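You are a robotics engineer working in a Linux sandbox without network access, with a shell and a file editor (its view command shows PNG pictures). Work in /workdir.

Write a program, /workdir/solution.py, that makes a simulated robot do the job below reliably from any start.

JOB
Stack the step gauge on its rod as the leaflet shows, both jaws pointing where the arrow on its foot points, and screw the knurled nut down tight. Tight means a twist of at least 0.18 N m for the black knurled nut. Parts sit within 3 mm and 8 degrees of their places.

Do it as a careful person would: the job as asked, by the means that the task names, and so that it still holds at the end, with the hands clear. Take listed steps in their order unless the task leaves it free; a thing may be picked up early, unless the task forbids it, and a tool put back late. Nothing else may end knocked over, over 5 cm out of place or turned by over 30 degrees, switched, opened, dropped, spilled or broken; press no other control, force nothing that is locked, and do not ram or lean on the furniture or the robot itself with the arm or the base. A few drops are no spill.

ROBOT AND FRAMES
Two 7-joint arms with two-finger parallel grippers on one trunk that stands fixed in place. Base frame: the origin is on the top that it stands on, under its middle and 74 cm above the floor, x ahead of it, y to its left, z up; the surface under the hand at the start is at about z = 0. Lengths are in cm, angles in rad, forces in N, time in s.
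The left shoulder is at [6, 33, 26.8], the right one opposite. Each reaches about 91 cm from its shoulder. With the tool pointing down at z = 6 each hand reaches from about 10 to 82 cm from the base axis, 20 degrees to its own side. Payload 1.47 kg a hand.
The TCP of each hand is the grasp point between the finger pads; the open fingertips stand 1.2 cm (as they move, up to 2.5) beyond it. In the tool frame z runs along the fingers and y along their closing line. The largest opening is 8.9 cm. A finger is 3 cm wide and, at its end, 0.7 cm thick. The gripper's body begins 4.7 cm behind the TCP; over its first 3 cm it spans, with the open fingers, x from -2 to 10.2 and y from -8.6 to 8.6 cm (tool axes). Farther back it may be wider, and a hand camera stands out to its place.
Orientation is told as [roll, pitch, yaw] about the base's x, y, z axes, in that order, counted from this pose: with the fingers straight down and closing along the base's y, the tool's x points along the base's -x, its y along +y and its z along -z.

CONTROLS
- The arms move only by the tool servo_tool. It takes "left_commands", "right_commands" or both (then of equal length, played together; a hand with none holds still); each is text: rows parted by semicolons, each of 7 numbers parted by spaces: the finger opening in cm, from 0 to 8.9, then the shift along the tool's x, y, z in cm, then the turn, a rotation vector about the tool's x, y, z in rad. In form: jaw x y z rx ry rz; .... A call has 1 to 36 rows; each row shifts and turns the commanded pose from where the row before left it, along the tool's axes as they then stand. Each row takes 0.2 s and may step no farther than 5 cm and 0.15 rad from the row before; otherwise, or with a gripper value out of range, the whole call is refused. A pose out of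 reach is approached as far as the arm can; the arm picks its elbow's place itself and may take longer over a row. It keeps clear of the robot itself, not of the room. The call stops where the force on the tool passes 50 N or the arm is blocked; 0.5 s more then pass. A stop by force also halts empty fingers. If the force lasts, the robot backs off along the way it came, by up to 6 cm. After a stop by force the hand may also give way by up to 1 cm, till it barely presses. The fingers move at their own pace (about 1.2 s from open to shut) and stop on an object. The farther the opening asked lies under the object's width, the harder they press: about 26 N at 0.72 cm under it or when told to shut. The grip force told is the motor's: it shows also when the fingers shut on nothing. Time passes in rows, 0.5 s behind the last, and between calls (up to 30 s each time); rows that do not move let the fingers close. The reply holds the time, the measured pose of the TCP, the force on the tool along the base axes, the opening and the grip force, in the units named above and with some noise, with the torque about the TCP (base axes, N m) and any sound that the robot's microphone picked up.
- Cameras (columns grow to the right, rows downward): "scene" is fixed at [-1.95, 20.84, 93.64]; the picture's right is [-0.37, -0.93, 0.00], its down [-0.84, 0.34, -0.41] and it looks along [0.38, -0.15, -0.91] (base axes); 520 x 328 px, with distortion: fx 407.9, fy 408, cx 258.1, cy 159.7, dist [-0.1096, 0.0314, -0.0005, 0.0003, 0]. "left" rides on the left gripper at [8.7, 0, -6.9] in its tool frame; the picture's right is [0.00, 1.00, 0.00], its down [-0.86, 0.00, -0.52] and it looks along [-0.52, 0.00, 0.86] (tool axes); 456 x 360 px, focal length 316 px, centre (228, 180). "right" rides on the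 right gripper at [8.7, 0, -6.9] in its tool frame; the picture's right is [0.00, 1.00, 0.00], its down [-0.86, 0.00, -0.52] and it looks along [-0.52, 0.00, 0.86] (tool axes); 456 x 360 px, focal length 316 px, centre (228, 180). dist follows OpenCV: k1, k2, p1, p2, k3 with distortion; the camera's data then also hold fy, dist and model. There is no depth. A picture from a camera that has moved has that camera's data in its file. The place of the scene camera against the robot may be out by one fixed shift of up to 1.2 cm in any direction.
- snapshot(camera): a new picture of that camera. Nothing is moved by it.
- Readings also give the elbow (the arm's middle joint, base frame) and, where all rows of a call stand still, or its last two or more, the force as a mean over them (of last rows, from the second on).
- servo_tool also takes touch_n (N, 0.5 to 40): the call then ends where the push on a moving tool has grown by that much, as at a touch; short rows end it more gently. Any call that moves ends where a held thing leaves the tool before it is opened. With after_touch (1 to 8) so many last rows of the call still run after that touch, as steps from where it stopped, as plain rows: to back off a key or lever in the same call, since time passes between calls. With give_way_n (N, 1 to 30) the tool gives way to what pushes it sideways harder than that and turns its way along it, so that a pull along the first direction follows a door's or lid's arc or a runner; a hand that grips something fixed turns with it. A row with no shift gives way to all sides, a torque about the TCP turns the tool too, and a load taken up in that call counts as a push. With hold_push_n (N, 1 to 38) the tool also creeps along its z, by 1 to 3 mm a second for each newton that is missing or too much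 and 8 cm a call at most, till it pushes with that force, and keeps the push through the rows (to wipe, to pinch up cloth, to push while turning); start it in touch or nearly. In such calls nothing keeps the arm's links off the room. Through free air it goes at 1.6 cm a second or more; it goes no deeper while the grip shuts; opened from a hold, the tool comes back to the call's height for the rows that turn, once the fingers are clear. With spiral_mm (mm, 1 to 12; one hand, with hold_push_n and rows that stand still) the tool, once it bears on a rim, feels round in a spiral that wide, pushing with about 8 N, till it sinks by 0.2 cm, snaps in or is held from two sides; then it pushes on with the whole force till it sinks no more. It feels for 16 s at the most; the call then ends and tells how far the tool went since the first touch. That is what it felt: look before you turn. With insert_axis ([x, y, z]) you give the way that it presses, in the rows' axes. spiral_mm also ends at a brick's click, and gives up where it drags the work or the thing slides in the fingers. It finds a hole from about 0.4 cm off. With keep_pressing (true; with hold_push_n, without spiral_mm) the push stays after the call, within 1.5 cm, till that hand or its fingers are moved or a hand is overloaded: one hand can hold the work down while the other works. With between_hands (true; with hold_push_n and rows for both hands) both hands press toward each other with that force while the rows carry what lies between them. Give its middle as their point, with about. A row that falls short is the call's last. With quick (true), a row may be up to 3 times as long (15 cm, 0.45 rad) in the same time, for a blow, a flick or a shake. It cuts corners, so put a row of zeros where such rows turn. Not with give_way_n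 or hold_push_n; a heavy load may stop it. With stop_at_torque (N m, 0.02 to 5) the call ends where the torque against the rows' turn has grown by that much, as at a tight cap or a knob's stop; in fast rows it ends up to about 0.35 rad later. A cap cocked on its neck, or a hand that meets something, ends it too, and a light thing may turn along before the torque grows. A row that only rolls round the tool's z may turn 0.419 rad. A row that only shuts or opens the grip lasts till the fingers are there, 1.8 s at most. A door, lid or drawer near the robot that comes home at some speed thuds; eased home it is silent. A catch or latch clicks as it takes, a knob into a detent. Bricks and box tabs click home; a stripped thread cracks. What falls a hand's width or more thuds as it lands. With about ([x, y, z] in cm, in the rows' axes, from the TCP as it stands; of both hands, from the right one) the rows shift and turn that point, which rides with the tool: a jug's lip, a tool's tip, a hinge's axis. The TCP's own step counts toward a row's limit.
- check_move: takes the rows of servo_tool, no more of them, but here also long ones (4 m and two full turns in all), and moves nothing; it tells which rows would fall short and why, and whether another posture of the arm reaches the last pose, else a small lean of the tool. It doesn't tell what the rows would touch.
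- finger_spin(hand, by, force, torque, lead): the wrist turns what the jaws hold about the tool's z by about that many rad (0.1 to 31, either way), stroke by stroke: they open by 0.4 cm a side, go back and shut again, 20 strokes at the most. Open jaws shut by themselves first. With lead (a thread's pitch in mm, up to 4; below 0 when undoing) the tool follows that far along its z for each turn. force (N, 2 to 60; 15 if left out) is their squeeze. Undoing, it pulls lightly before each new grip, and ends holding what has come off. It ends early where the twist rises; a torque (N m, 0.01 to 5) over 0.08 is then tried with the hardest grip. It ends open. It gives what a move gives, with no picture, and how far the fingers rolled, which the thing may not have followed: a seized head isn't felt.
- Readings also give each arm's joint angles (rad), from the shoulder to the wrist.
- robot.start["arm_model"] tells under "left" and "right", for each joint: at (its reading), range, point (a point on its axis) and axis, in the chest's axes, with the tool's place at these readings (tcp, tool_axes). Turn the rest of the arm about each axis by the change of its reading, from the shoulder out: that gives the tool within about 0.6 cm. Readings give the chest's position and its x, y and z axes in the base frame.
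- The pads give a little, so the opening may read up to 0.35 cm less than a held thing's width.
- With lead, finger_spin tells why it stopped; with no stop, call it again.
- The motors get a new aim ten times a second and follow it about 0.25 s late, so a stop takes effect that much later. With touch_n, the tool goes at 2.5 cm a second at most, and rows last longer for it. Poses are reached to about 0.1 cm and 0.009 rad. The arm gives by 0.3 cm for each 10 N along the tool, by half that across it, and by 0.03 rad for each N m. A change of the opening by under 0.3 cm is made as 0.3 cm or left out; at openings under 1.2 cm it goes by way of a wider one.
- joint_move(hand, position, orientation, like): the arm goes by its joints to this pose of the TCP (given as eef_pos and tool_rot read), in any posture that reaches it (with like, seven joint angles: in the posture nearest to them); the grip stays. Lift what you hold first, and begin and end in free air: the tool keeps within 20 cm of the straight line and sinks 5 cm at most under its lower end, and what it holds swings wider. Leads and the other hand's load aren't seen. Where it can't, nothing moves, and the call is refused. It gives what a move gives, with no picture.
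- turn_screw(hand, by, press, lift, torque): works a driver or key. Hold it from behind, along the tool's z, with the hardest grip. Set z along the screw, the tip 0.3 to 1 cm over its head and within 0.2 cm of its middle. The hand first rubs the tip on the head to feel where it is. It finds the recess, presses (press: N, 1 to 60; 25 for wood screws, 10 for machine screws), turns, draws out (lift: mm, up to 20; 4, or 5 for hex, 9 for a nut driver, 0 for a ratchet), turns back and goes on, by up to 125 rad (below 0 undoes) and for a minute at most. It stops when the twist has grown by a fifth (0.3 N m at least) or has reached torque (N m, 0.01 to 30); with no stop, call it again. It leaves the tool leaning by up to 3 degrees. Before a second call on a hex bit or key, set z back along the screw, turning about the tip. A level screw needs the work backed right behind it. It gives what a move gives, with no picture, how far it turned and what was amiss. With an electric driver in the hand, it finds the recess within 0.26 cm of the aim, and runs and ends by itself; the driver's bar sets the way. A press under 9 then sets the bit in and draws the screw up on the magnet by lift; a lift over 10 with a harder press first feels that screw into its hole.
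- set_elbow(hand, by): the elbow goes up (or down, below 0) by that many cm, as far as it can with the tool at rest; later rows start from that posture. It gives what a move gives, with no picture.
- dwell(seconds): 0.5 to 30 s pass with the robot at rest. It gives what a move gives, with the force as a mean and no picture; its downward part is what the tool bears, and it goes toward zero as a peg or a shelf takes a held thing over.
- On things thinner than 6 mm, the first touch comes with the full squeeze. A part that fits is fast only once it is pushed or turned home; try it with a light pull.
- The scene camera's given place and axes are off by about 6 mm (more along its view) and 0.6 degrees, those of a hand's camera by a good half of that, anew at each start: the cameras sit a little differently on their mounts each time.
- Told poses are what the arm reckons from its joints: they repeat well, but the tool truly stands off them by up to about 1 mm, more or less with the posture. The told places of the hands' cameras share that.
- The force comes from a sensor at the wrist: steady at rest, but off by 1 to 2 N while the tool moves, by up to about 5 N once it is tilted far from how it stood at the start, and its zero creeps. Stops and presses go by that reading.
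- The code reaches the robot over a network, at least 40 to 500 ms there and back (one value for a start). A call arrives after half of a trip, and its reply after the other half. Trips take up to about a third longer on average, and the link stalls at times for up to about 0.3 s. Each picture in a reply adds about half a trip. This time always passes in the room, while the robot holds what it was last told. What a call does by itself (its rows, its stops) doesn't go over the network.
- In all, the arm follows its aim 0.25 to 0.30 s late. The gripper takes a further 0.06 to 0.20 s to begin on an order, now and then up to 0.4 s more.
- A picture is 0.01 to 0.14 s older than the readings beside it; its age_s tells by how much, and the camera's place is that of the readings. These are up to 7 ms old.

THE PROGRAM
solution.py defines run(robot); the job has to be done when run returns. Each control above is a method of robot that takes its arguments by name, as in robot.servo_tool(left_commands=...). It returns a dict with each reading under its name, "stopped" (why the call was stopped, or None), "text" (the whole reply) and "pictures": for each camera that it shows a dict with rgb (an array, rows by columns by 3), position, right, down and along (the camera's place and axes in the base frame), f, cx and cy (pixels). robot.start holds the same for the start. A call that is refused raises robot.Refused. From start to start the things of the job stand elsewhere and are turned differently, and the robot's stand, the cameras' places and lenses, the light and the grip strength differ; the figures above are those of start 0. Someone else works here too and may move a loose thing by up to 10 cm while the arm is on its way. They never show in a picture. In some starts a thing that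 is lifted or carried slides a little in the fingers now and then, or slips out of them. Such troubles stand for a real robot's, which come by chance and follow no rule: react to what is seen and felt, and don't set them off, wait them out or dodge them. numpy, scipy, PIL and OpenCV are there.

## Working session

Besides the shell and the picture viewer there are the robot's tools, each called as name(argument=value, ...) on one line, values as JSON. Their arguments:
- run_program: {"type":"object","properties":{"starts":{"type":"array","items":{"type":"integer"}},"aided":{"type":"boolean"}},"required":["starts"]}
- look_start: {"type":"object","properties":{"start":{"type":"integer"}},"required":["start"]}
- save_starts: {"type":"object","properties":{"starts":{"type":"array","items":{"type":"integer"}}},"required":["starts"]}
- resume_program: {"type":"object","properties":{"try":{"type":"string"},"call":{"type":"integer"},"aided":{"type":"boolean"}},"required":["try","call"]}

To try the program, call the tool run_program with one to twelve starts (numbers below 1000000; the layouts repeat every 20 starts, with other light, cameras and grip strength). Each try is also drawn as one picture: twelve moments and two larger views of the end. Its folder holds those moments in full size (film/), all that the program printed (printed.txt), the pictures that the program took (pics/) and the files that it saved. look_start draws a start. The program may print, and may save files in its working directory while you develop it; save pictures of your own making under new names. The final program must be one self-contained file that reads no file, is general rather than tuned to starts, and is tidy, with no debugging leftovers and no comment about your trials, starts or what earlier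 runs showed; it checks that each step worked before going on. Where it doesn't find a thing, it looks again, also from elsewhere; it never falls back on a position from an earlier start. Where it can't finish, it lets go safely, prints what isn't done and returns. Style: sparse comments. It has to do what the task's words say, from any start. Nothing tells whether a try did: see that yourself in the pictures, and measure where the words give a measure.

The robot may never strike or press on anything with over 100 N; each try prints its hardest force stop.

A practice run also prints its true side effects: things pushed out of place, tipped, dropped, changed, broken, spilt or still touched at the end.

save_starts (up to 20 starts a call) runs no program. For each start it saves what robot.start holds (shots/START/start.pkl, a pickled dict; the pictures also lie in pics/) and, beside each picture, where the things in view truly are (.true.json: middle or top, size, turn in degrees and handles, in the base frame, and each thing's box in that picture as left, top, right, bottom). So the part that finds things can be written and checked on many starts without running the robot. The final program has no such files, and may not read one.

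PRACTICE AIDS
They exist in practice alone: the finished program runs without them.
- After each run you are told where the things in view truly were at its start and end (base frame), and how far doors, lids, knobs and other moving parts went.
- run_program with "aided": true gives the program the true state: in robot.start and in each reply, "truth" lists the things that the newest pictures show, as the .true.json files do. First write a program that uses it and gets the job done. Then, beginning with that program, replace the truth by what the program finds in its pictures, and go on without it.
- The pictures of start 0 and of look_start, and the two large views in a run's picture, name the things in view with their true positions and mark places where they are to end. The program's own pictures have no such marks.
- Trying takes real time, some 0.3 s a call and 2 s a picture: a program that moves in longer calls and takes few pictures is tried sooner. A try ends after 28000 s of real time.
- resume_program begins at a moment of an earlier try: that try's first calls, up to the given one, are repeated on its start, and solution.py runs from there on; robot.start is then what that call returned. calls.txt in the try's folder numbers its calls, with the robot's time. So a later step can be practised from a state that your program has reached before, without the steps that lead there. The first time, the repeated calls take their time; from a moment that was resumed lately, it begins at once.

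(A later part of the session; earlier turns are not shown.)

```bash
cd /workdir; cat src/00_head.py src/10_shapes.py src/20_view.py
```

```text
"""Stacks the step gauge on its rod and screws the knurled nut down. Units: cm, rad, N."""
import contextlib
import itertools

import cv2
import numpy as np
from scipy import ndimage, sparse
from scipy.linalg import block_diag
from scipy.optimize import linear_sum_assignment
from scipy.sparse import csgraph
from scipy.spatial.transform import Rotation

HANDS = ("left", "right")
X, Y, Z = np.eye(3)
TOOL_DOWN = np.diag([-1.0, 1.0, -1.0])
CAMERA_AT = np.array([8.7, 0.0, -6.9])
CAMERA_AXES = np.array([[0.0, 1.0, 0.0], [-0.856, 0.0, -0.517], [-0.517, 0.0, 0.856]]).T
rad = np.radians


class Trouble(Exception):
    """A step did not work."""


class Unreachable(Trouble):
    """The arm cannot go there."""


class Missing(Trouble):
    """A thing is not where it was last seen."""


class Slipped(Missing):
    """The fingers have lost their part."""


class Lost(Trouble):
    """A part is not found anywhere."""


def turn(vector):
    return Rotation.from_rotvec(vector).as_matrix()


def turn_of(R):
    return Rotation.from_matrix(R).as_rotvec()


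def unit(v):
    return v / np.maximum(np.linalg.norm(v, axis=-1, keepdims=True), 1e-9)


def heading(v):
    return np.arctan2(v[1], v[0])


class Pose:
    def __init__(self, p=(0, 0, 0), R=np.eye(3)):
        self.p, self.R = np.array(p, float), np.array(R, float)

    def __matmul__(self, other):
        return Pose(self(other.p), self.R @ other.R)

    def __call__(self, points):
        return np.asarray(points) @ self.R.T + self.p

    def inverse(self):
        return Pose(-self.R.T @ self.p, self.R.T)

    def shifted(self, by):
        return Pose(self.p + by, self.R)


class Boxes:
    """Oriented boxes: middles, axes and half sizes."""

    def __init__(self, c=(), R=(), half=()):
        self.c = np.array(c, float).reshape(-1, 3)
        self.R = np.array(R, float).reshape(-1, 3, 3)
        self.half = np.array(half, float).reshape(-1, 3)

    @classmethod
    def spanning(cls, *spans):
        s = np.sort(np.array(spans, float).reshape(-1, 3, 2), axis=2)
        return cls(s.mean(2), [np.eye(3)] * len(s), (s[..., 1] - s[..., 0]) / 2)

    def __add__(self, other):
        return Boxes(np.r_[self.c, other.c], np.r_[self.R, other.R], np.r_[self.half, other.half])

    def at(self, pose):
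        return Boxes(pose(self.c), pose.R @ self.R, self.half)

    def grown(self, by):
        return Boxes(self.c, self.R, np.maximum(self.half + by, 0.01))

    def entry(self, eye, points):
        """At what share of the way from eye to each point the first box is met."""
        start = np.einsum("bij,bi->bj", self.R, eye - self.c)
        ray = (points.reshape(-1, 3) - eye) @ self.R
        ray[np.abs(ray) < 1e-9] = 1e-9
        middle, span = -start[:, None] / ray, self.half[:, None] / np.abs(ray)
        near, far = (middle - span).max(2), (middle + span).min(2)
        return np.where((near < far) & (far > 0), near, np.inf).min(0, initial=np.inf).reshape(points.shape[:-1])

    def hide(self, eye, points):
        return self.entry(eye, points) < 1

    def depth(self, points):
        """Distance of each point from the nearest box, below zero inside."""
        d = np.abs((points.reshape(1, -1, 3) - self.c[:, None]) @ self.R) - self.half[:, None]
        d = np.linalg.norm(np.maximum(d, 0), axis=2) + np.minimum(d.max(2), 0)
        return d.min(0, initial=99.0).reshape(points.shape[:-1])

    def gaps(self, others, within=3.0):
        """For each box a lower bound of its distance from the others (separating axes)."""
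        out = np.full(len(self.c), float(within))
        mine, theirs = ((np.abs(b.R) @ b.half[..., None])[..., 0] for b in (self, others))
        near = np.ones((len(self.c), len(others.c)), bool)
        for k in range(3):
            near &= np.abs(self.c[:, k, None] - others.c[:, k]) < mine[:, k, None] + theirs[:, k] + within
        i, j = np.nonzero(near)
        a, b = self.R[i].transpose(0, 2, 1), others.R[j].transpose(0, 2, 1)
        crossed = np.cross(a[:, :, None], b[:, None]).reshape(-1, 9, 3)
        axes = unit(np.concatenate([a, b, crossed], 1))
        apart = np.abs(axes @ (self.c[i] - others.c[j])[..., None]) - np.abs(axes @ self.R[i]) @ self.half[i, :, None]
        apart = (apart - np.abs(axes @ others.R[j]) @ others.half[j, :, None])[..., 0]
        apart[:, 6:][np.linalg.norm(crossed, axis=2) < 1e-3] = -99
        np.minimum.at(out, i, apart.max(1, initial=-99))
        return out


# Shapes. An edge row holds: point, tangent, the normals of both faces, outline-only flag, length it stands for.

def rectangle(x0, x1, y0, y1):
    return [(x0, y0), (x1, y0), (x1, y1), (x0, y1)]


def circle(radius, n=24, x=0.0):
    return [(x + radius * np.cos(a), radius * np.sin(a)) for a in np.arange(n) * 2 * np.pi / n]


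def line(a, b, step, first, second, outline=False, weight=1.0):
    a, b = np.array(a, float), np.array(b, float)
    length = np.linalg.norm(b - a)
    n = max(1, round(length / step))
    return [[*(a + (b - a) * (i + 0.5) / n), *unit(b - a), *first, *second, outline, weight * length / n]
            for i in range(n)]


def prism(corners, z0, z1, step, smooth=False, bottom=True, bevel=0.0):
    corners, rows = np.array(corners, float), []
    ahead = np.roll(corners, -1, 0)
    normals = np.cross(np.c_[unit(ahead - corners), np.zeros(len(corners))], Z)
    for i, (a, b) in enumerate(zip(corners, ahead)):
        rows += line([*a, z1], [*b, z1], step, Z, normals[i])
        rows += line([*a, z0], [*b, z0], step, -Z, normals[i]) if bottom else []
        rows += line([*a, z0], [*a, z1], step, normals[i - 1], normals[i], smooth)
    rows = np.array(rows)
    rows[:, :3] -= bevel * (rows[:, 6:9] + rows[:, 9:12]) * (1 - rows[:, 12:13])
    return rows.tolist()


class Kind:
    def __init__(self, name, edges, solid, hiding=None):
        self.name, self.edges, self.solid = name, np.array(edges, float), solid
        self.hiding = solid if hiding is None else hiding


def label_edges(weight):
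    marks = [(1.2, y, z) for y, z in rectangle(-1.0, 1.0, -0.32, 0.32)]
    return [row for R in (turn(Z * i * np.pi / 2) for i in range(4)) for a, b in zip(marks, np.roll(marks, 1, 0))
            for row in line(R @ a, R @ b, 0.35, R @ X, R @ X, weight=weight)]


def drum(radius, z0, z1):
    return Boxes([(0, 0, (z0 + z1) / 2)] * 6, [turn(Z * i * np.pi / 6) for i in range(6)],
                 [(0.98 * radius, 0.26 * radius, (z1 - z0) / 2)] * 6)


class Part(Kind):
    """A plate with an outline in x and y and a bore along z through the origin; the nut has a hub underneath.

    light and red are the ranges of its colour against the table; tilted by less than topple, it falls back upright."""

    def __init__(self, name, form, outline, height, light, red=(-4, 4), label=0.0, hub=0.0, bevel=0.016):
        self.form, self.outline, self.height, self.hub = form, np.array(outline, float), height, hub
        self.tones = np.array([light, red])
        self.topple = rad(22) if hub else np.arctan2(2.3, height) - rad(24)
        low, high = self.outline.min(0), self.outline.max(0)
        self.middle, top, bottom = np.array([*(low + high) / 2, 0]), height / 2, hub - height / 2
        self.corners = np.array([[*c, z] for c in outline for z in (bottom, top)])
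        edges = prism(outline, bottom, top, 0.3, form == "round", bevel=bevel) + (label_edges(label) if label else [])
        bore = circle(0.41, 12)
        for up, (a, b) in itertools.product((1, -1), zip(bore, np.roll(bore, 1, 0))):
            edges += line([*a, up * top], [*b, up * top], 1, up * Z, up * Z, weight=1.5)
        solid = {"block": Boxes.spanning([-1.2, 1.2, -1.2, 1.2, -top, top]), "round": drum(high[0], bottom, top),
                 "jaw": Boxes.spanning([-3.2, 1.2, -1.2, 1.2, -top, top], [-4.2, -3.2, -1.1, 1.1, -top, top],
                                       [-5.2, -4.2, -0.75, 0.75, -top, top])}[form]
        if hub:
            rows = np.array(prism(circle(0.95), -top, bottom, 0.3, True))
            rows = rows[rows[:, 8] < 0.5]
            rim = rows[:, 12] == 0
            rows[rim, 9:12] = unit(rows[rim, 9:12] - Z)
            edges, solid = edges + rows.tolist(), solid + drum(0.95, -top, bottom)
            self.corners = np.r_[self.corners, [[*c, -top] for c in circle(0.95)]]
        super().__init__(name, edges, solid)
        spins = {"block": 4, "jaw": 1, "round": 24}[form]
        self.symmetries = np.array([turn(Z * 2 * np.pi * i / spins) @ turn(X * flip)
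                                    for flip in ((0,) if hub else (0, np.pi)) for i in range(spins)])


SQUARE = rectangle(-1.2, 1.2, -1.2, 1.2)
BLADE = [(1.2, -1.2), (1.2, 1.2), (-3.2, 1.2), (-5.2, 0.4), (-5.2, -0.4), (-3.2, -1.2)]
TALL = Part("30 mm steel block", "block", SQUARE, 3.0, (-60, 50), label=0.5)
WHITE = Part("20 mm ceramic block", "block", SQUARE, 2.0, (-40, 50))
SHORT = Part("15 mm steel block", "block", SQUARE, 1.5, (-60, 50), label=0.5)
CARBIDE = Part("10 mm carbide block", "block", SQUARE, 1.0, (-95, -32), label=0.7)
JAW = Part("jaw", "jaw", BLADE, 1.0, (-95, 60), (6, 30))
COLLAR = Part("collar", "round", circle(1.09), 1.0, (-105, 10), (-35, -8), bevel=0.034)
NUT = Part("nut", "round", circle(1.39), 1.6, (-170, -78), hub=0.42, bevel=0.02)
STACK = (TALL, JAW, WHITE, CARBIDE, JAW, SHORT, COLLAR, NUT)

# The foot's origin lies under the rod, its fence stands toward +y and its arrow points along -x.
PLATE_TOP, STACK_BASE, FENCE_TOP, ROD_TOP, BOARD_TOP = 2.0, 2.2, 11.2, 14.6, 1.8
FOOT = Kind("foot",
            prism(rectangle(-6, 6, -4.24, 4.24), 0, PLATE_TOP - 0.06, 0.6, bottom=False)
            + prism(rectangle(-1.5, 1.5, 1.42, 2.32), PLATE_TOP, FENCE_TOP - 0.02, 0.4, bottom=False)
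            + [row for row in prism(circle(0.29), PLATE_TOP + 3, ROD_TOP - 0.1, 0.5, True, False) if row[12]],
            Boxes.spanning([-6, 6, -4.25, 4.25, 0, PLATE_TOP], [-1.5, 1.5, 1.4, 2.33, 0, FENCE_TOP],
                           [-0.3, 0.3, -0.3, 0.3, 0, ROD_TOP]),
            Boxes.spanning([-6, 6, -4.25, 4.25, 0, PLATE_TOP - 0.05], [-1.5, 1.5, 1.42, 2.32, 0, FENCE_TOP],
                           [-0.22, 0.22, -0.22, 0.22, 0, ROD_TOP]))
BOARD = Kind("board",
             [row for R in (turn(Z * i * np.pi / 2) for i in range(4))
              for row in line(R @ [7.97, -7, BOARD_TOP - 0.06], R @ [7.97, 7, BOARD_TOP - 0.06], 0.7, Z, R @ X, True)],
             Boxes.spanning([-8, 8, -7.6, 7.6, 0, BOARD_TOP], [-7.6, 7.6, -8, 8, 0, BOARD_TOP]))


def leaflet_kind():
    face = Pose((0, 0, 0.2), turn(X * rad(62)))
    strokes = [(-20.3, v, 20.3, v) for v in (0.8, 9.4, 18.0)] + [(-21, 0, 21, 0), (-21, 0, -21, 20), (21, 0, 21, 20)]
    strokes += [(-10.15, 0.8, -10.15, 20), (0, 9.4, 0, 20), (10.15, 9.4, 10.15, 20), (5.1, 0.8, 5.1, 9.4)]
    strokes += 2 * [(8, 1.15, 17.7, 1.15), (8, 7.7, 17.7, 7.7), (8, 1.15, 8, 7.7), (17.7, 1.15, 17.7, 7.7)]
    edges = [row for u0, v0, u1, v1 in strokes
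             for row in line(face([u0, v0, 0]), face([u1, v1, 0]), 2.5, face.R @ Z, face.R @ Z)]
    sheet = Boxes.spanning([-21, 21, 0, 30, -0.6, 0]).at(face)
    return Kind("leaflet", edges, sheet.grown(0.5) + Boxes.spanning([-21, 21, 1, 20, 0, 1], [-21, 21, 10, 20, 0, 20]), sheet)


LEAFLET = leaflet_kind()
BENCH = Kind("bench behind the leaflet", [], Boxes.spanning([10, 60, -90, 90, 0, 90]))
FINGER = np.array([[(1.5, 5.15, 1.14), (1.5, 4.75, 1.14)], [(1.1, 4.44, 1.11), (-0.9, 4.44, 1.11)],
                   [(-1.41, 4.44, 0.7), (-1.41, 4.44, -0.9)], [(1.5, 5.22, -0.4), (1.5, 5.22, 0.9)],
                   [(1.5, 5.32, -2.3), (1.5, 5.32, -0.9)]])
OPEN_FINGERS = Kind("outline of the open fingers",
                    [row for a, b in (*FINGER, *(FINGER[:, ::-1] * [1, -1, 1])) for row in line(a, b, 0.2, Z, -Z, weight=2)],
                    Boxes())
FIXED, FLAT, FREE = np.zeros((6, 0)), np.eye(6)[:, [0, 1, 5]], np.eye(6)


class Thing:
    """A kind at a pose; ways holds the motions (shift, turn) that a fit may give it."""

    def __init__(self, kind, pose, ways=FLAT):
        self.kind, self.pose, self.ways, self.score, self.share = kind, pose, ways, 0.0, 0.0

    @property
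    def middle(self):
        return self.pose(self.kind.middle)

    @property
    def tilt(self):
        return np.arccos(np.clip((self.kind.symmetries[:, :, 2] @ self.pose.R[2]).max(), -1, 1))


def solids(things):
    return sum((t.kind.solid.at(t.pose) for t in things), Boxes())


def hiders(things):
    return sum((t.kind.hiding.at(t.pose) for t in things), Boxes()).grown(-0.03)


# Pictures

CHANNELS = np.array([[35.0, 35, 35], [20, 0, -20], [-10, 20, -10]])
BINS = 8
NORMALS = np.arange(BINS) * np.pi / BINS
CHANCE = 0.33


def sample(image, uv):
    flat = np.asarray(uv, np.float32).reshape(-1, 2)
    rows = np.resize(flat, (len(flat) // 1024 + 1, 1024, 2)) if len(flat) else np.zeros((1, 1, 2), np.float32)
    out = cv2.remap(image, rows, None, cv2.INTER_LINEAR, borderMode=cv2.BORDER_REPLICATE)
    return out.reshape(-1, *image.shape[2:])[:len(flat)].reshape(uv.shape[:-1] + image.shape[2:])


class View:
    """A picture of a hand camera, with a map of its edges by direction."""

    def __init__(self, picture, arm):
        self.mount = Pose(picture["position"], np.array([picture[k] for k in ("right", "down", "along")]).T)
        self.arm, self.tool = arm, self.mount @ Pose(CAMERA_AT, CAMERA_AXES).inverse()
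        self.f, self.centre = picture["f"], np.array([picture["cx"], picture["cy"]]) - 0.5
        self.fingers = finger_boxes(arm.span + 0.3 if arm.held else arm.width).at(self.tool)
        self.held = arm.held.solid.at(self.tool @ arm.grasp) if arm.held else Boxes()
        rgb = cv2.GaussianBlur(picture["rgb"].astype(np.float32), (0, 0), 0.7) + 40
        self.size = np.array(rgb.shape[1::-1])
        self.image, self.tone = cv2.transform(rgb, CHANNELS), cv2.transform(np.log(rgb), CHANNELS)
        self.gain = 1 / cv2.GaussianBlur(rgb.mean(2), (0, 0), 5)
        self.table = np.median(self.tone[rgb[..., 1] >= np.median(rgb[..., 1])][::7], 0)
        self.edges = self.edge_maps()

    def edge_maps(self):
        dx, dy = (cv2.Sobel(self.image, -1, *d, scale=1 / 8) for d in ((1, 0), (0, 1)))
        x, y = np.meshgrid(np.arange(-4, 5), np.arange(-4, 5))
        slopes, ridges = [], []
        for c, s in zip(np.cos(NORMALS), np.sin(NORMALS)):
            across, along = x * c + y * s, y * c - x * s
            stroke = np.exp(-(across / 0.6) ** 2 - (along / 2.6) ** 2)
            slope = cv2.filter2D(dx * float(c) + dy * float(s), -1, stroke / stroke.sum())
            slope = np.sqrt(cv2.transform(slope * slope, np.ones((1, 3))))
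            beside = np.exp(-((np.abs(across) - 2.2) / 0.6) ** 2 - (along / 0.8) ** 2)
            crest = cv2.dilate(slope, ((np.abs(along) < 0.6) & (np.abs(across) < 1.6)).astype(np.uint8))
            ridges.append(self.gain * np.maximum(slope - cv2.filter2D(slope, -1, beside / beside.sum()), 0))
            slopes.append((slope, crest))
        (slope, crest), ridge = np.swapaxes(slopes, 0, 1), np.array(ridges)
        floor = 0.5 + 1.5 * float(np.median((slope * self.gain)[:, ::4, ::4]))
        own = (slope / (slope.max(0) + 1e-6) * (slope / (crest + 1e-6)) ** 2) ** 2
        return ridge ** 2 / (ridge ** 2 + floor ** 2) * own

    @property
    def eye(self):
        return self.mount @ Pose(self.arm.lens[:3], turn(self.arm.lens[3:]))

    def project(self, points):
        eye = self.eye
        q = (points - eye.p) @ eye.R
        return q[..., :2] / np.maximum(q[..., 2:], 0.1) * self.f + self.centre

    def scale(self, point):
        return self.f / max(1.0, (point - self.eye.p) @ self.eye.R[:, 2])

    def shows(self, points, cover=Boxes()):
        uv = self.project(points)
        inside = ((uv > 3) & (uv < self.size - 4)).all(-1)
        return inside & ~(self.fingers.grown(0.08) + self.held + cover).hide(self.eye.p, points)

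    def trace(self, edges, R, p):
        """Edge points for one or many rotations: places, pixels, pixel normals and visible length in cm."""
        back = np.swapaxes(R, -1, -2)
        points = edges[:, :3] @ back + p
        sight = unit(self.eye.p - points)
        first, second = [((edges[:, k:k + 3] @ back) * sight).sum(-1) for k in (6, 9)]
        facing = np.where(edges[:, 12] > 0, (first > 0) != (second > 0), (first > 0) | (second > 0))
        facing &= (edges[:, 6:9] != edges[:, 9:12]).any(1) | (first > 0.2)
        tangent = edges[:, 3:6] @ back
        uv = self.project(points)
        along = unit(self.project(points + 0.01 * tangent) - uv)
        length = edges[:, 13] * np.linalg.norm(np.cross(tangent, sight), axis=-1) * facing
        return points, uv, along[..., ::-1] * [-1, 1], length

    def visible(self, thing, cover):
        points, uv, normal, length = self.trace(thing.kind.edges, thing.pose.R, thing.pose.p)
        if not isinstance(thing.kind, Part):
            cover = cover + hiders([thing]).grown(-0.04)
        keep = length > 0.01
        keep[keep] = self.shows(points[keep], cover)
        return points[keep], uv[keep], normal[keep], length[keep]

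    def strength(self, uv, normal, maps=None):
        maps = self.edges if maps is None else maps
        u, v = np.moveaxis(np.clip(np.round(uv), 0, self.size - 1).astype(int), -1, 0)
        return maps[bin_of(normal), v, u]

    def widened(self, pixels):
        size = 2 * max(1, round(pixels)) + 1
        return np.array([cv2.blur(cv2.dilate(m, np.ones((size, size))), (size, size)) for m in self.edges])

    def patch(self, spot, axes, cell, half):
        """The edge maps beyond chance around spot, widened, on a grid across the line of sight."""
        steps = np.arange(-2 * half, 2 * half + 1) * cell / 2
        uv = self.project(spot + steps[:, None] * axes[0] + steps[:, None, None] * axes[1])
        fine = np.array([sample(m, uv) for m in self.edges])
        fine = np.maximum(fine, 0.8 * np.maximum(np.roll(fine, 1, 0), np.roll(fine, -1, 0)))
        wide = np.array([cv2.GaussianBlur(cv2.dilate(m, np.ones((3, 3))), (0, 0), 0.8) for m in fine])
        return ((wide - CHANCE) * ((uv > 0) & (uv < self.size)).all(-1))[:, ::2, ::2].astype(np.float32)

    def silhouette(self, boxes):
        mask = np.zeros(self.size[::-1], np.uint8)
        signs = np.array(list(itertools.product((-1, 1), repeat=3)))
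        for c, R, half in zip(boxes.c, boxes.R, boxes.half):
            corners = c + signs * half @ R.T
            ahead = (corners - self.eye.p) @ self.eye.R[:, 2] > 0.5
            if ahead.sum() > 2:
                cv2.fillConvexPoly(mask, cv2.convexHull(np.round(self.project(corners[ahead])).astype(np.int32)), 1)
        return mask > 0

    def offsets(self, uv, normal, reach):
        """How far along each normal the picture's edge lies, and how clear it is."""
        steps = np.arange(-reach - 0.5, reach + 0.6, 0.25)
        along = normal[:, None, ::-1] * [-1, 1]
        profile = sum(sample(self.image, uv[:, None] + steps[:, None] * normal[:, None] + k * along) for k in (-1.2, 0, 1.2))
        slope, steps = np.linalg.norm(profile[:, 4:] - profile[:, :-4], axis=2) / 3, steps[2:-2]
        slope = ndimage.gaussian_filter1d(slope, 1.2, axis=1, mode="nearest") * sample(self.gain, uv)[:, None]
        peak = np.zeros(slope.shape, bool)
        peak[:, 1:-1] = (slope[:, 1:-1] >= slope[:, 2:]) & (slope[:, 1:-1] >= slope[:, :-2])
        merit = peak * slope / (slope + 8) * np.exp(-(steps / reach) ** 2)
        best, rows = np.clip(merit.argmax(1), 1, len(steps) - 2), np.arange(len(uv))
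        a, b, c = (slope[rows, best + k] for k in (-1, 0, 1))
        fine = np.clip((a - c) / np.minimum(a - 2 * b + c, -1e-6), -1, 1) / 8
        return steps[best] + fine, peak.any(1) * b ** 2 / (b ** 2 + 16)


def looks_of(thing, view, frame):
    """A kind made of the level edges that the picture shows on a part, print and all, in the given frame."""
    bins, v, u = np.nonzero(view.edges > np.maximum(0.6, 0.99 * view.edges.max(0)))
    normal = np.c_[np.cos(NORMALS[bins]), np.sin(NORMALS[bins])]
    near = view.silhouette(solids([thing]).grown(0.1))[v, u] & (np.abs(normal[:, 1]) > 0.3) & ((u + v) % 3 == 0)
    uv, normal, eye = np.c_[u, v][near], normal[near], view.eye
    uv = uv + view.offsets(uv, normal, 1.5)[0][:, None] * normal
    rays = np.c_[(uv - view.centre) / view.f, np.ones(len(uv))] @ eye.R.T
    exact, wide = (solids([thing]).grown(by).entry(eye.p, eye.p + rays) for by in (0.0, 0.1))
    depth = np.where(exact < wide + 0.5, exact, wide + 0.1)
    tangent, facing = np.c_[-normal[:, 1], normal[:, 0], 0 * depth.clip(0, 1)] @ eye.R.T @ frame.R, -unit(rays) @ frame.R
    rows = np.c_[frame.inverse()(eye.p + rays * np.minimum(depth, 99)[:, None]), tangent, facing, facing, 0 * bins[near], 3 * depth / view.f]
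    return Kind(thing.kind.name, rows[depth < 99], Boxes())


def bin_of(normal):
    return np.round(np.arctan2(normal[..., 1], normal[..., 0]) * BINS / np.pi).astype(int) % BINS


def fit(things, views, reaches, cover=Boxes(), lenses=()):
    """Draws the things' edges onto the pictures' edges; also corrects the cameras of the arms in lenses."""
    ends = np.cumsum([0] + [t.ways.shape[1] for t in things] + [6] * len(lenses))
    prior = block_diag(*[np.diag(np.abs(t.ways).T @ [2, 2, 2, 5, 5, 5]) for t in things], *[a.lens_weight for a in lenses])
    moved, normal_matrix = np.zeros(ends[-1]), prior
    for reach in reaches:
        rows, gaps, weights = [], [], []
        for (i, thing), view in itertools.product(enumerate(things), views):
            points, uv, normal, length = view.visible(thing, cover + hiders(things[:i] + things[i + 1:]))
            if len(uv) < 3:
                continue
            gap, clear = view.offsets(uv, normal, reach)
            eye = view.eye
            q = (points - eye.p) @ eye.R
            a = np.c_[normal, -(normal * q[:, :2]).sum(1) / q[:, 2]] * view.f / q[:, 2:]
            b = a @ eye.R.T
            J = np.zeros((len(uv), ends[-1]))
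            J[:, ends[i]:ends[i + 1]] = np.c_[b, np.cross(points - thing.pose.p, b)] @ thing.ways
            if view.arm in lenses:
                k = len(things) + lenses.index(view.arm)
                J[:, ends[k]:ends[k + 1]] = np.c_[-a, np.cross(a, q)]
            rows.append(J)
            gaps.append(gap)
            weights.append(clear * np.minimum(length, 0.4))
        if not rows:
            return
        J, gap, weight = np.concatenate(rows), np.concatenate(gaps), np.concatenate(weights)
        step = np.zeros(ends[-1])
        for width in (0.7, 0.4, 0.25):
            w = weight / (1 + ((gap - J @ step) / (width * reach)) ** 2)
            normal_matrix = J.T * w @ J + prior
            step = np.linalg.solve(normal_matrix, J.T @ (w * gap) - prior @ moved)
        for thing, a, b in zip(things, ends, ends[1:]):
            motion = thing.ways @ step[a:b]
            thing.pose = Pose(thing.pose.p + motion[:3], turn(motion[3:]) @ thing.pose.R)
        for arm, a in zip(lenses, ends[len(things):]):
            arm.lens = arm.lens + step[a:a + 6]
            moved[a:a + 6] += step[a:a + 6]
    for arm, a in zip(lenses, ends[len(things):]):
        arm.lens_weight = np.linalg.inv(np.linalg.inv(normal_matrix)[a:a + 6, a:a + 6])


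def camera_offset(view):
    """How the camera sits on its hand, and how surely, from the dark outline of the wide open fingers."""
    arm, view.fingers = view.arm, Boxes()
    points, _, outward, _ = view.trace(OPEN_FINGERS.edges, view.tool.R, view.tool.p)
    shifts = np.array(list(itertools.product(np.arange(-10, 11), repeat=3))) * [0.08, 0.08, 0.15]
    uv = view.project(points - (shifts @ view.mount.R.T)[:, None])
    contrast = np.tanh((sample(view.tone, uv + 2 * outward) - sample(view.tone, uv - 2 * outward))[..., 0] / 60).mean(1)
    if contrast.max() > 0.4:
        arm.lens = np.r_[shifts[contrast.argmax()], 0, 0, 0]
        fit([Thing(OPEN_FINGERS, view.tool, FIXED)], [view], (3, 2, 1.5), lenses=[arm])
    return arm.lens, arm.lens_weight


def evidence(thing, views, cover=Boxes()):
    """Edge length per picture that is found beyond chance, and the share of the visible edges that is found."""
    found = total = 0.0
    for view in views:
        _, uv, normal, length = view.visible(thing, cover)
        strength = np.max([view.strength(uv + k * normal, normal) * (1 - 0.15 * abs(k)) for k in (-1.4, -0.7, 0, 0.7, 1.4)], 0)
        found, total = found + strength @ length, total + length.sum()
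    return (found - CHANCE * total) / len(views), found / max(total, 1.0)
```

```bash
cd /workdir; cat src/22_find.py src/30_arm.py
```

```text
# Finding things

def table_grid(xs, ys, z):
    return np.array([(x, y, z) for x in xs for y in ys], float)


def find_fixture(kind, views, xs, ys, yaws):
    """The best place on the table for a large thing, searched on a grid."""
    edges = kind.edges[kind.edges[:, 12] == 0][::2] if kind is FOOT else kind.edges[::1 + len(kind.edges) // 130]
    grid = table_grid(xs, ys, 0)
    scores = np.zeros((len(yaws), len(grid)))
    for view in views:
        maps = view.widened(0.4 * view.scale(grid.mean(0)))
        maps -= maps.mean() + 0.1
        for i, yaw in enumerate(yaws):
            points, _, normal, length = view.trace(edges, turn(Z * yaw), grid.mean(0))
            uv = view.project(points[length > 0] + (grid - grid.mean(0))[:, None])
            inside = ((uv > 0) & (uv < view.size)).all(-1)
            scores[i] += (view.strength(uv, normal[length > 0], maps) * inside) @ length[length > 0]
    tried = []
    for _ in range(8):
        i, j = np.unravel_index(scores.argmax(), scores.shape)
        scores[np.ix_(np.cos(yaws - yaws[i]) > 0.97, np.linalg.norm(grid - grid[j], axis=1) < 2.5)] = -np.inf
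        thing = Thing(kind, Pose(grid[j], turn(Z * yaws[i])))
        fit([thing], views, (8, 6, 4))
        for view in views:
            copy = Thing(kind, thing.pose)
            fit([copy], [view], (5, 3))
            thing.score += evidence(copy, [view])[0] / len(views)
        tried.append(thing)
    return max(tried, key=lambda t: t.score)


def settled(thing, views, cover=Boxes()):
    """The best of the fits that start at and around the thing's pose."""
    tried = [Thing(thing.kind, thing.pose @ Pose(step)) for step in table_grid((0, -0.9, 0.9), (0, -0.9, 0.9), 0)]
    for copy in tried:
        fit([copy], views, (8, 6, 4, 3, 2), cover)
        copy.score, copy.share = evidence(copy, views, cover)
    return max(tried, key=lambda t: t.score)


def find_boards(views, others):
    """The grey board is a square that is bluer than the table, the beige one a redder square."""
    xs, ys = np.arange(4, 62, 0.4), np.arange(-58, 58, 0.4)
    grid, total, count = table_grid(xs, ys, BOARD_TOP), 0.0, 0.0
    for view in views:
        seen = view.shows(grid, solids(others))
        red = sample(view.tone, view.project(grid))[:, 1]
        total, count = total + (red - np.median(red[seen])) * seen, count + seen
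    tint = np.clip(total / np.maximum(count, 1), -1.8, 3.0).reshape(len(xs), -1).astype(np.float32)
    yaws, offsets = rad(np.arange(0, 90, 3)), table_grid(np.arange(-36, 37) * 0.4, np.arange(-36, 37) * 0.4, 0)
    scores = []
    for yaw in yaws:
        reach = np.abs(offsets @ turn(Z * yaw)).max(1).reshape(73, 73)
        inner, outer = reach < 8, (reach >= 8) & (reach < 10)
        scores.append(cv2.filter2D(tint, -1, inner / inner.sum() - outer / outer.sum()).ravel())
    boards = []
    for signed in (-np.array(scores), np.array(scores)):
        i, j = np.unravel_index(signed.argmax(), signed.shape)
        boards.append(Thing(BOARD, Pose(grid[j] * [1, 1, 0], turn(Z * yaws[i]))))
        boards[-1].score = signed[i, j]
    return boards


def unexplained(views, things, grid):
    """For points over the table: how many edges and how much brass no known thing accounts for."""
    boards = [t for t in things if t.kind is BOARD]
    bulk = solids([t for t in things if t.kind is not BOARD]).grown(0.25) + BASES
    total, count = np.zeros((2, len(grid))), np.zeros(len(grid))
    for view in views:
        maps, blind = view.edges.copy(), view.silhouette(bulk + view.fingers.grown(0.2) + view.held.grown(0.3))
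        for board, side in itertools.product(boards, range(4)):
            face = board.pose @ Pose(R=turn(Z * side * np.pi / 2))
            band = view.silhouette(Boxes.spanning([7.6, 8.4, -8.3, 8.3, 0, BOARD_TOP]).at(face))
            ends = view.project(face([[8, -8, 1], [8, 8, 1]]))
            k = bin_of((ends[1] - ends[0])[::-1] * [-1, 1])
            maps[(k + np.arange(-1, 2)) % BINS] *= ~band
        scale = view.scale(grid.mean(0))
        dense = np.array([cv2.GaussianBlur(m ** 2 * ~blind, (0, 0), 0.9 * scale) for m in maps])
        dense = np.sqrt(dense * np.roll(dense, BINS // 2, 0)).sum(0) * scale
        brass = np.float32(12) * ((view.tone[..., 1] > view.table[1] + 7) & ~blind)
        uv = view.project(grid)
        seen = view.shows(grid) & (sample(blind.astype(np.float32), uv) < 0.5)
        total += np.array([sample(dense, uv), sample(cv2.GaussianBlur(brass, (0, 0), 1.3 * scale), uv)]) * seen
        count += seen
    return total / (count + 0.5)


def attitudes(part):
    """Rotations that cover every way the part can lie, about 11 degrees apart."""
    step = 0.2 if part.form != "jaw" else 0.15
    if part.form == "jaw":
        ups = [(p, r) for p in np.arange(-5, 6) * step for r in np.linspace(0, np.pi, 10, endpoint=False)]
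        leans = [turn(Y * p) @ turn(X * r) for p, r in ups]
    else:
        spins = {"block": np.pi / 2, "round": 0.01}[part.form]
        leans = [turn(X * tilt) @ turn(Z * spin) for tilt in np.arange(17 if part.hub else 9) * np.pi / 16
                 for spin in np.linspace(0, spins, max(1, round(np.sin(tilt) * spins / step)), endpoint=False)]
    yaws = turn(np.linspace(0, 2 * np.pi, round(2 * np.pi / step / 4) * 4, endpoint=False)[:, None] * Z)
    return (yaws[:, None] @ np.array(leans)).reshape(-1, 3, 3).astype(np.float32)


ATTITUDES = {part: attitudes(part) for part in STACK}


def guesses(part, spot, views, count):
    """The poses near spot whose edges suit the pictures best: so many level ones, and so many of any lean."""
    cell, play = 0.25, 10
    rotations, edges = ATTITUDES[part], part.edges[::2].astype(np.float32)
    half = int(np.linalg.norm(part.corners - part.middle, axis=1).max() / cell) + 1
    steps = np.array(list(itertools.product(np.arange(-4, 5) * 0.4, np.arange(-4, 5) * 0.4, np.arange(-3, 5) * 0.4)))
    scores = np.zeros((len(rotations), len(steps)), np.float32)
    for view in views:
        sight = unit(view.eye.p - spot)
        right = unit(np.cross(sight, view.eye.R[:, 1]))
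        axes = np.array([right, np.cross(right, sight), sight], np.float32)
        local = axes @ rotations
        u, v = np.moveaxis(np.round(local[:, :2] @ (edges[:, :3] - part.middle).T / cell).astype(int) + half, 1, 0)
        du, dv = np.moveaxis(local[:, :2] @ edges[:, 3:6].T, 1, 0)
        first, second = (local[:, 2] @ edges[:, k:k + 3].T > 0.05 for k in (6, 9))
        length = 2 * edges[:, 13] * np.hypot(du, dv) * np.where(edges[:, 12] > 0, first != second, first | second)
        bins = np.round(np.arctan2(du, -dv) * BINS / np.pi).astype(int) % BINS
        side, seen = 2 * half + 1, length > 0
        template = sparse.csr_matrix((length[seen], ((bins * side + v) * side + u)[seen], np.r_[0, seen.sum(1).cumsum()]),
                                     (len(rotations), BINS * side * side))
        patch = view.patch(spot, axes, cell, half + play)
        windows = np.lib.stride_tricks.sliding_window_view(patch, (2 * play + 1,) * 2, (1, 2))
        shift = np.clip(np.round(steps @ axes[:2].T / cell).astype(int) + play, 0, 2 * play)
        scores += (template @ windows.reshape(BINS * side * side, -1))[:, shift[:, 1] * (2 * play + 1) + shift[:, 0]]
    lowest = (rotations[:, 2] @ (part.corners - part.middle).T).min(1)[:, None] + spot[2] + steps[:, 2]
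    scores[(lowest < -0.6) | (lowest > BOARD_TOP + 0.6)] = -np.inf
    lean = np.abs(rotations[:, 2, 2])
    steady = (lean > 0.99) | (lean < 0.1)
    for allowed in count * [steady] + count * [np.ones_like(steady)]:
        i, j = np.unravel_index(np.where(allowed[:, None], scores, -np.inf).argmax(), scores.shape)
        R = turn(turn_of(rotations[i]))
        yield Thing(part, Pose(spot + steps[j] - R @ part.middle, R), FREE)
        alike = (rotations.reshape(-1, 9) @ (R @ part.symmetries).reshape(-1, 9).T).max(1) > 1 + 2 * np.cos(0.45)
        scores[alike] = -np.inf


def colour_fault(thing, views, cover):
    """How far the colour of a part lies outside the range of its kind."""
    part, rows = thing.kind, []
    ring = np.array([[*c, 0] for c in part.outline[::len(part.outline) // 4]])
    for view in views:
        face = np.sign((view.eye.p - thing.pose.p) @ thing.pose.R[:, 2]) * part.height / 2 * Z
        points = thing.pose(np.r_[0.6 * ring + face, 0.5 * ring])
        seen = view.shows(points, cover)
        if seen.sum() > 3:
            rows.append(np.median(sample(view.tone, view.project(points[seen])), 0)[:2] - view.table[:2])
    tone = np.median(rows, 0) if rows else part.tones.mean(1)
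    return np.abs(tone - np.clip(tone, *part.tones.T)) @ [0.1, 0.7]


def ground(things, point):
    """Height of the board or of the foot's plate under a point, else of the table."""
    tops = {BOARD: BOARD_TOP, FOOT: PLATE_TOP}
    return max((tops[t.kind] for t in things if t.kind in tops and solids([t]).depth(np.array([*point[:2], 0.9])) < 0),
               default=0.0)


def laid_flat(part, R):
    """The rotation nearest to R in which the part lies on a face, or on its rim."""
    up = R[2]
    faces = [Z, -Z] + {"block": [X, -X, Y, -Y], "jaw": [Y, -Y], "round": [unit(up * [1, 1, 0])]}[part.form]
    face = R @ max(faces, key=lambda f: f @ up)
    return turn(unit(np.cross(face, Z)) * np.arccos(min(1.0, face[2]))) @ R


def standing(part, R, middle, height):
    """The pose with this rotation whose middle is over the given one and whose lowest point is at height."""
    return Pose([*(middle - R @ part.middle)[:2], height - (part.corners @ R[2]).min()], R)


def refined(thing, views, others):
    """Fits a part to the pictures, freely and lying flat, and rates it by edges, colour and support."""
    part, cover = thing.kind, hiders(others)
    near, far = Thing(part, thing.pose, FREE), Thing(part, thing.pose, FREE)
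    fit([far], views, np.array([0.6, 0.45, 0.3]) * views[0].scale(thing.middle), cover)
    for start in (near, far):
        fit([start], views, (4, 3, 2, 1.5), cover)
    free = max(near, far, key=lambda t: evidence(t, views, cover)[0])
    options, R = [free], laid_flat(part, free.pose.R)
    flat = Thing(part, standing(part, R, free.middle, ground(others, free.middle)))
    slant = np.linalg.norm(turn_of(R @ free.pose.R.T))
    if slant < 0.3 and abs(flat.middle[2] - free.middle[2]) < 0.6:
        fit([flat], views, (3, 2, 1.5), cover)
        options.append(flat)
    for option in options:
        lowest = option.pose(part.corners)[:, 2].min()
        gap = min(lowest, solids([option]).gaps(solids(others)).min())
        option.score, option.share = evidence(option, views, cover)
        option.score += 0.6 * (option is flat) - 6 * max(0.0, abs(gap) - 0.2)
        option.pose = option.pose.shifted(-lowest * Z * (abs(lowest) < 0.3))
    best = max(options, key=lambda t: t.score)
    if slant < 0.06:
        options[-1].score, options[-1].share, best = best.score, best.share, options[-1]
    best.score -= colour_fault(best, views, cover)
    return best


def best_views(views, spot, others, count=5):
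    cover = hiders([t for t in others if t.kind is not BOARD])
    around = spot + np.array([X, -X, Y, -Y]) + 0.3 * Z
    return sorted((v for v in views if v.shows(around, cover).sum() > 2), key=lambda v: -v.scale(spot))[:count]


def read_spot(spot, kinds, views, others, count=4):
    """For each kind its best pose near spot."""
    return {kind: max((refined(guess, views, others) for guess in guesses(kind, spot, views, count)),
                      key=lambda t: t.score) for kind in kinds}


def find_parts(wanted, views, known, extra_spots=()):
    """Searches the pictures for the wanted parts, and returns those that it finds."""
    grid = table_grid(np.arange(2, 62, 0.4), np.arange(-62, 62, 0.4), BOARD_TOP)
    clutter, brass = unexplained(views, known, grid)
    spots, taken = [], []

    def examine(spot, kinds, least):
        near = best_views(views, spot, known)
        if len(near) > 1:
            options = read_spot(spot, kinds, near, known + taken)
            best = max(options.values(), key=lambda t: t.score)
            if best.score > least and (solids(taken).depth(best.middle) > 0.2):
                spots.append(options)
                taken.append(best)
                beside = solids([best]).depth(grid * [1, 1, 0] + best.middle[2] * Z) < 1.2
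                clutter[beside] = brass[beside] = 0

    for heat, group in ((brass, [k for k in wanted if k is JAW]), (clutter, [k for k in wanted if k is not JAW])):
        for _ in range(len(group) and len(group) + 4 + len(extra_spots)):
            spot = grid[heat.argmax()]
            if heat.max() > 2.0:
                examine(spot, set(group), 1.5)
            heat[np.linalg.norm(grid - spot, axis=1) < 1.6] = 0
    for spot in extra_spots:
        examine(spot, set(wanted), 2.5)
    if not spots:
        return []
    scores = np.array([[max(0.0, s[k].score) if k in s else 0.0 for k in wanted] for s in spots])
    return [spots[i][wanted[j]] for i, j in zip(*linear_sum_assignment(-scores)) if scores[i, j] > 1.5]


# The robot

def fingertip(opening):
    """How far the fingertips stand beyond the TCP."""
    return np.sqrt(5.5 ** 2 - (opening / 2 - 0.9) ** 2) - 2.99


def finger_boxes(opening, wider=0.0):
    """The fingers, with the room that they sweep as they open wider."""
    tip, y, out = fingertip(opening), opening / 2, (opening + wider) / 2
    spans = []
    for side in (1, -1):
        spans += [[-1.55, 1.55, side * y, side * (out + 0.72), tip - 4.0, tip],
                  [-1.0, 1.0, side * y, side * (out + 1.37), tip - 4.0, tip - 0.8],
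                  [-1.6, 1.6, side * (y + 0.1), side * (out + 2.7), tip - 5.6, tip - 4.0],
                  [-1.0, 1.0, side * (y + 0.1), side * max(out + 4.2, 6.0), -8.0, tip - 5.2]]
    return Boxes.spanning(*spans)


def palm_boxes():
    body = Boxes.spanning([-2.4, 2.4, -5.0, 5.0, -6.0, -4.7], [-2.7, 2.7, -5.0, 5.0, -8.0, -6.0],
                          [-3.1, 3.1, -5.0, 5.0, -11.0, -8.0], [-3.8, 3.8, -4.8, 4.8, -18.0, -11.0],
                          [-5.8, -2.5, -1.9, 1.9, -11.8, -8.0])
    camera = Boxes([(9.1, 0, -8.0), (5.8, 0, -10.3)], [CAMERA_AXES, turn(-0.62 * Y)],
                   [(1.8, 1.6, 1.2), (3.4, 0.7, 0.6)])
    return body + camera


PALM = palm_boxes()
LENS_WEIGHT = np.diag([2.0] * 3 + [4700.0] * 3)
TRUNK = Boxes.spanning([-9, 7, -5, 5, 0, 14], [-6, 3, -4, 4, 0, 110])
BASES = TRUNK + Boxes.spanning([-2, 13.2, 26, 40, 0, 2], [-2, 13.2, -40, -26, 0, 2])
TABLE_LAYER = Boxes.spanning([-20, 90, -90, 90, 0, 4.2])


def hand_boxes(opening, wider=0.0):
    return finger_boxes(opening, wider) + PALM


def clearance(boxes, p, R, obstacles, within=2.0):
    """For boxes that ride with each of the poses p, R: the least gap to the obstacles and the table."""
    p, R = np.reshape(p, (-1, 3)), np.reshape(R, (-1, 3, 3))
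    out = []
    for k in range(0, len(p), 500):
        c = boxes.c @ np.swapaxes(R[k:k + 500], 1, 2) + p[k:k + 500, None]
        placed = Boxes(c, R[k:k + 500, None] @ boxes.R, np.tile(boxes.half, (len(c), 1)))
        low = placed.c[:, 2] - (np.abs(placed.R[:, 2]) * placed.half).sum(1)
        out.append(np.minimum(placed.gaps(obstacles, within), low).reshape(len(c), -1).min(1))
    return np.concatenate(out) if out else np.zeros(0)


class Arm:
    """Kinematics of one arm, and what it was last told."""

    def __init__(self, name, start):
        model, chest = start["arm_model"][name], Pose(start["chest position"], np.array(start["chest axes"]).T)
        self.name, self.side = name, 1 if name == "left" else -1
        self.zero = np.array(model["at"])
        self.low, self.high = np.array(model["range"]).T
        self.points, self.axes = chest(model["point"]), unit(np.array(model["axis"]) @ chest.R.T)
        self.tool = chest @ Pose(model["tcp"], turn(turn_of(np.array(model["tool_axes"]).T)))
        self.opening, self.rest = 8.9, None
        self.held, self.grasp, self.looks, self.span = None, None, None, 0.0
        self.lens, self.lens_weight, self.offset = np.zeros(6), LENS_WEIGHT, np.zeros(3)
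        self.read(start)
        self.aim = self.pose

    def read(self, reply):
        n = self.name
        self.pose = Pose(reply[n + "_eef_pos"] + self.offset, Rotation.from_euler("xyz", reply[n + "_tool_rot"]).as_matrix() @ TOOL_DOWN)
        self.q = np.array(reply[n + "_joint angles"])
        self.force, self.torque = np.array(reply[n + "_contact_force"]), np.array(reply[n + "_ft_torque"])
        self.width = reply[n + "_grip_width"]

    def forward(self, q):
        R, t, points, axes = np.eye(3), np.zeros(3), [], []
        for p, a, step in zip(self.points, self.axes, turn(self.axes * (q - self.zero)[:, None])):
            points.append(R @ p + t)
            axes.append(R @ a)
            t, R = t + R @ (p - step @ p), R @ step
        return Pose(t, R) @ self.tool, np.array(points), np.array(axes)

    def inverse(self, goal, q, elbow=None, margin=0.08):
        """Joint angles for goal near q; with elbow given, the spare freedom seeks room to the joints' ends."""
        for i in range(60):
            pose, points, axes = self.forward(q)
            error = np.r_[(goal.p - pose.p) / 30, turn_of(goal.R @ pose.R.T)]
            J = np.r_[np.cross(axes, pose.p - points).T / 30, axes.T]
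            back = J.T @ np.linalg.inv(J @ J.T + 1e-4 * np.eye(6))
            step = back @ error
            if elbow is not None and i < 45:
                wish = 0.8 * (np.maximum(self.low + 0.55 - q, 0) - np.maximum(q - self.high + 0.55, 0))
                wish[2] += 0.15 * (elbow - q[2])
                wish[3] -= 0.5 * max(0.0, q[3] - 2.75)
                wish[4] -= 0.05 * q[4]
                step += wish - back @ (J @ wish)
            q = np.clip(q + step / max(1, np.abs(step).max() / 0.4), self.low, self.high)
            if np.abs(step).max() < 1e-3:
                break
        room = np.minimum(q - self.low, self.high - q)
        return q if np.abs(error).max() < 3e-3 and min(room.min(), room[6] / 2) >= margin else None

    def postures(self, goal):
        wrist = goal.p - 22 * goal.R[:, 2] - self.points[0]
        swing = -self.side * heading(wrist)
        for elbow in (0.0, -0.7, 0.7) if 18 < np.linalg.norm(wrist) < 73 else ():
            seed = np.array([swing - 0.7 * elbow, -0.4, elbow, 2.3, 0, 1.3, 0])
            twist = turn_of(goal.R @ self.forward(seed)[0].R.T) @ self.forward(seed)[2][6]
            for last in (twist, twist - np.sign(twist) * 2 * np.pi):
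                if abs(last) < 4.2:
                    q = self.inverse(goal, np.r_[seed[:6], np.clip(last, -2.8, 2.8)], elbow)
                    if q is not None:
                        yield q

    def legs(self, start, end):
        """Stops on the joints' way to end, between which the tool keeps near a straight line."""
        p = np.array([self.forward(q)[0].p for q in np.linspace(start, end, 7)])
        if np.linalg.norm(p - np.linspace(p[0], p[-1], 7), axis=1).max() < 10 and p[:, 2].min() > p[::6, 2].min() - 2.5:
            return [end]
        return self.legs(start, (start + end) / 2) + self.legs((start + end) / 2, end)

    def links(self, q):
        """Balls that cover the arm: column and upper arm first, then forearm and wrist."""
        tool, p, a = self.forward(q)
        forearm = p[4] + 20 * a[4] * np.sign(a[4] @ (p[3] - p[4]))
        lines = [(p[0] * [1, 1, 0], p[0], 5, 6.5), (p[0], p[2], 5, 6.5), (p[3], forearm, 4, 6.5),
                 (forearm, p[4], 5, 5.5), (p[4] - 2.5 * a[5], p[4] + 2.5 * a[5], 2, 5.5),
                 (tool.p - 24 * tool.R[:, 2], tool.p - 18 * tool.R[:, 2], 3, 4.8)]
        return (np.concatenate([np.linspace(u, v, n) for u, v, n, _ in lines]),
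                np.concatenate([np.full(n, r) for _, _, n, r in lines]))

    @property
    def holding(self):
        return self.held is not None and self.width > self.opening + 0.25

    def feel_held(self):
        if not self.holding:
            part, self.held = self.held, None
            raise Slipped(f"the {part.name} has slipped out")

    def regrasp(self, seen):
        """Takes over the held part's pose as seen, except along the closing line, where the pads fix it."""
        self.grasp = seen.shifted(Y * (self.grasp.p[1] - seen.p[1]))

    def boxes(self):
        if self.held:
            return hand_boxes(self.span) + self.held.solid.at(self.grasp)
        return hand_boxes(self.width)
```

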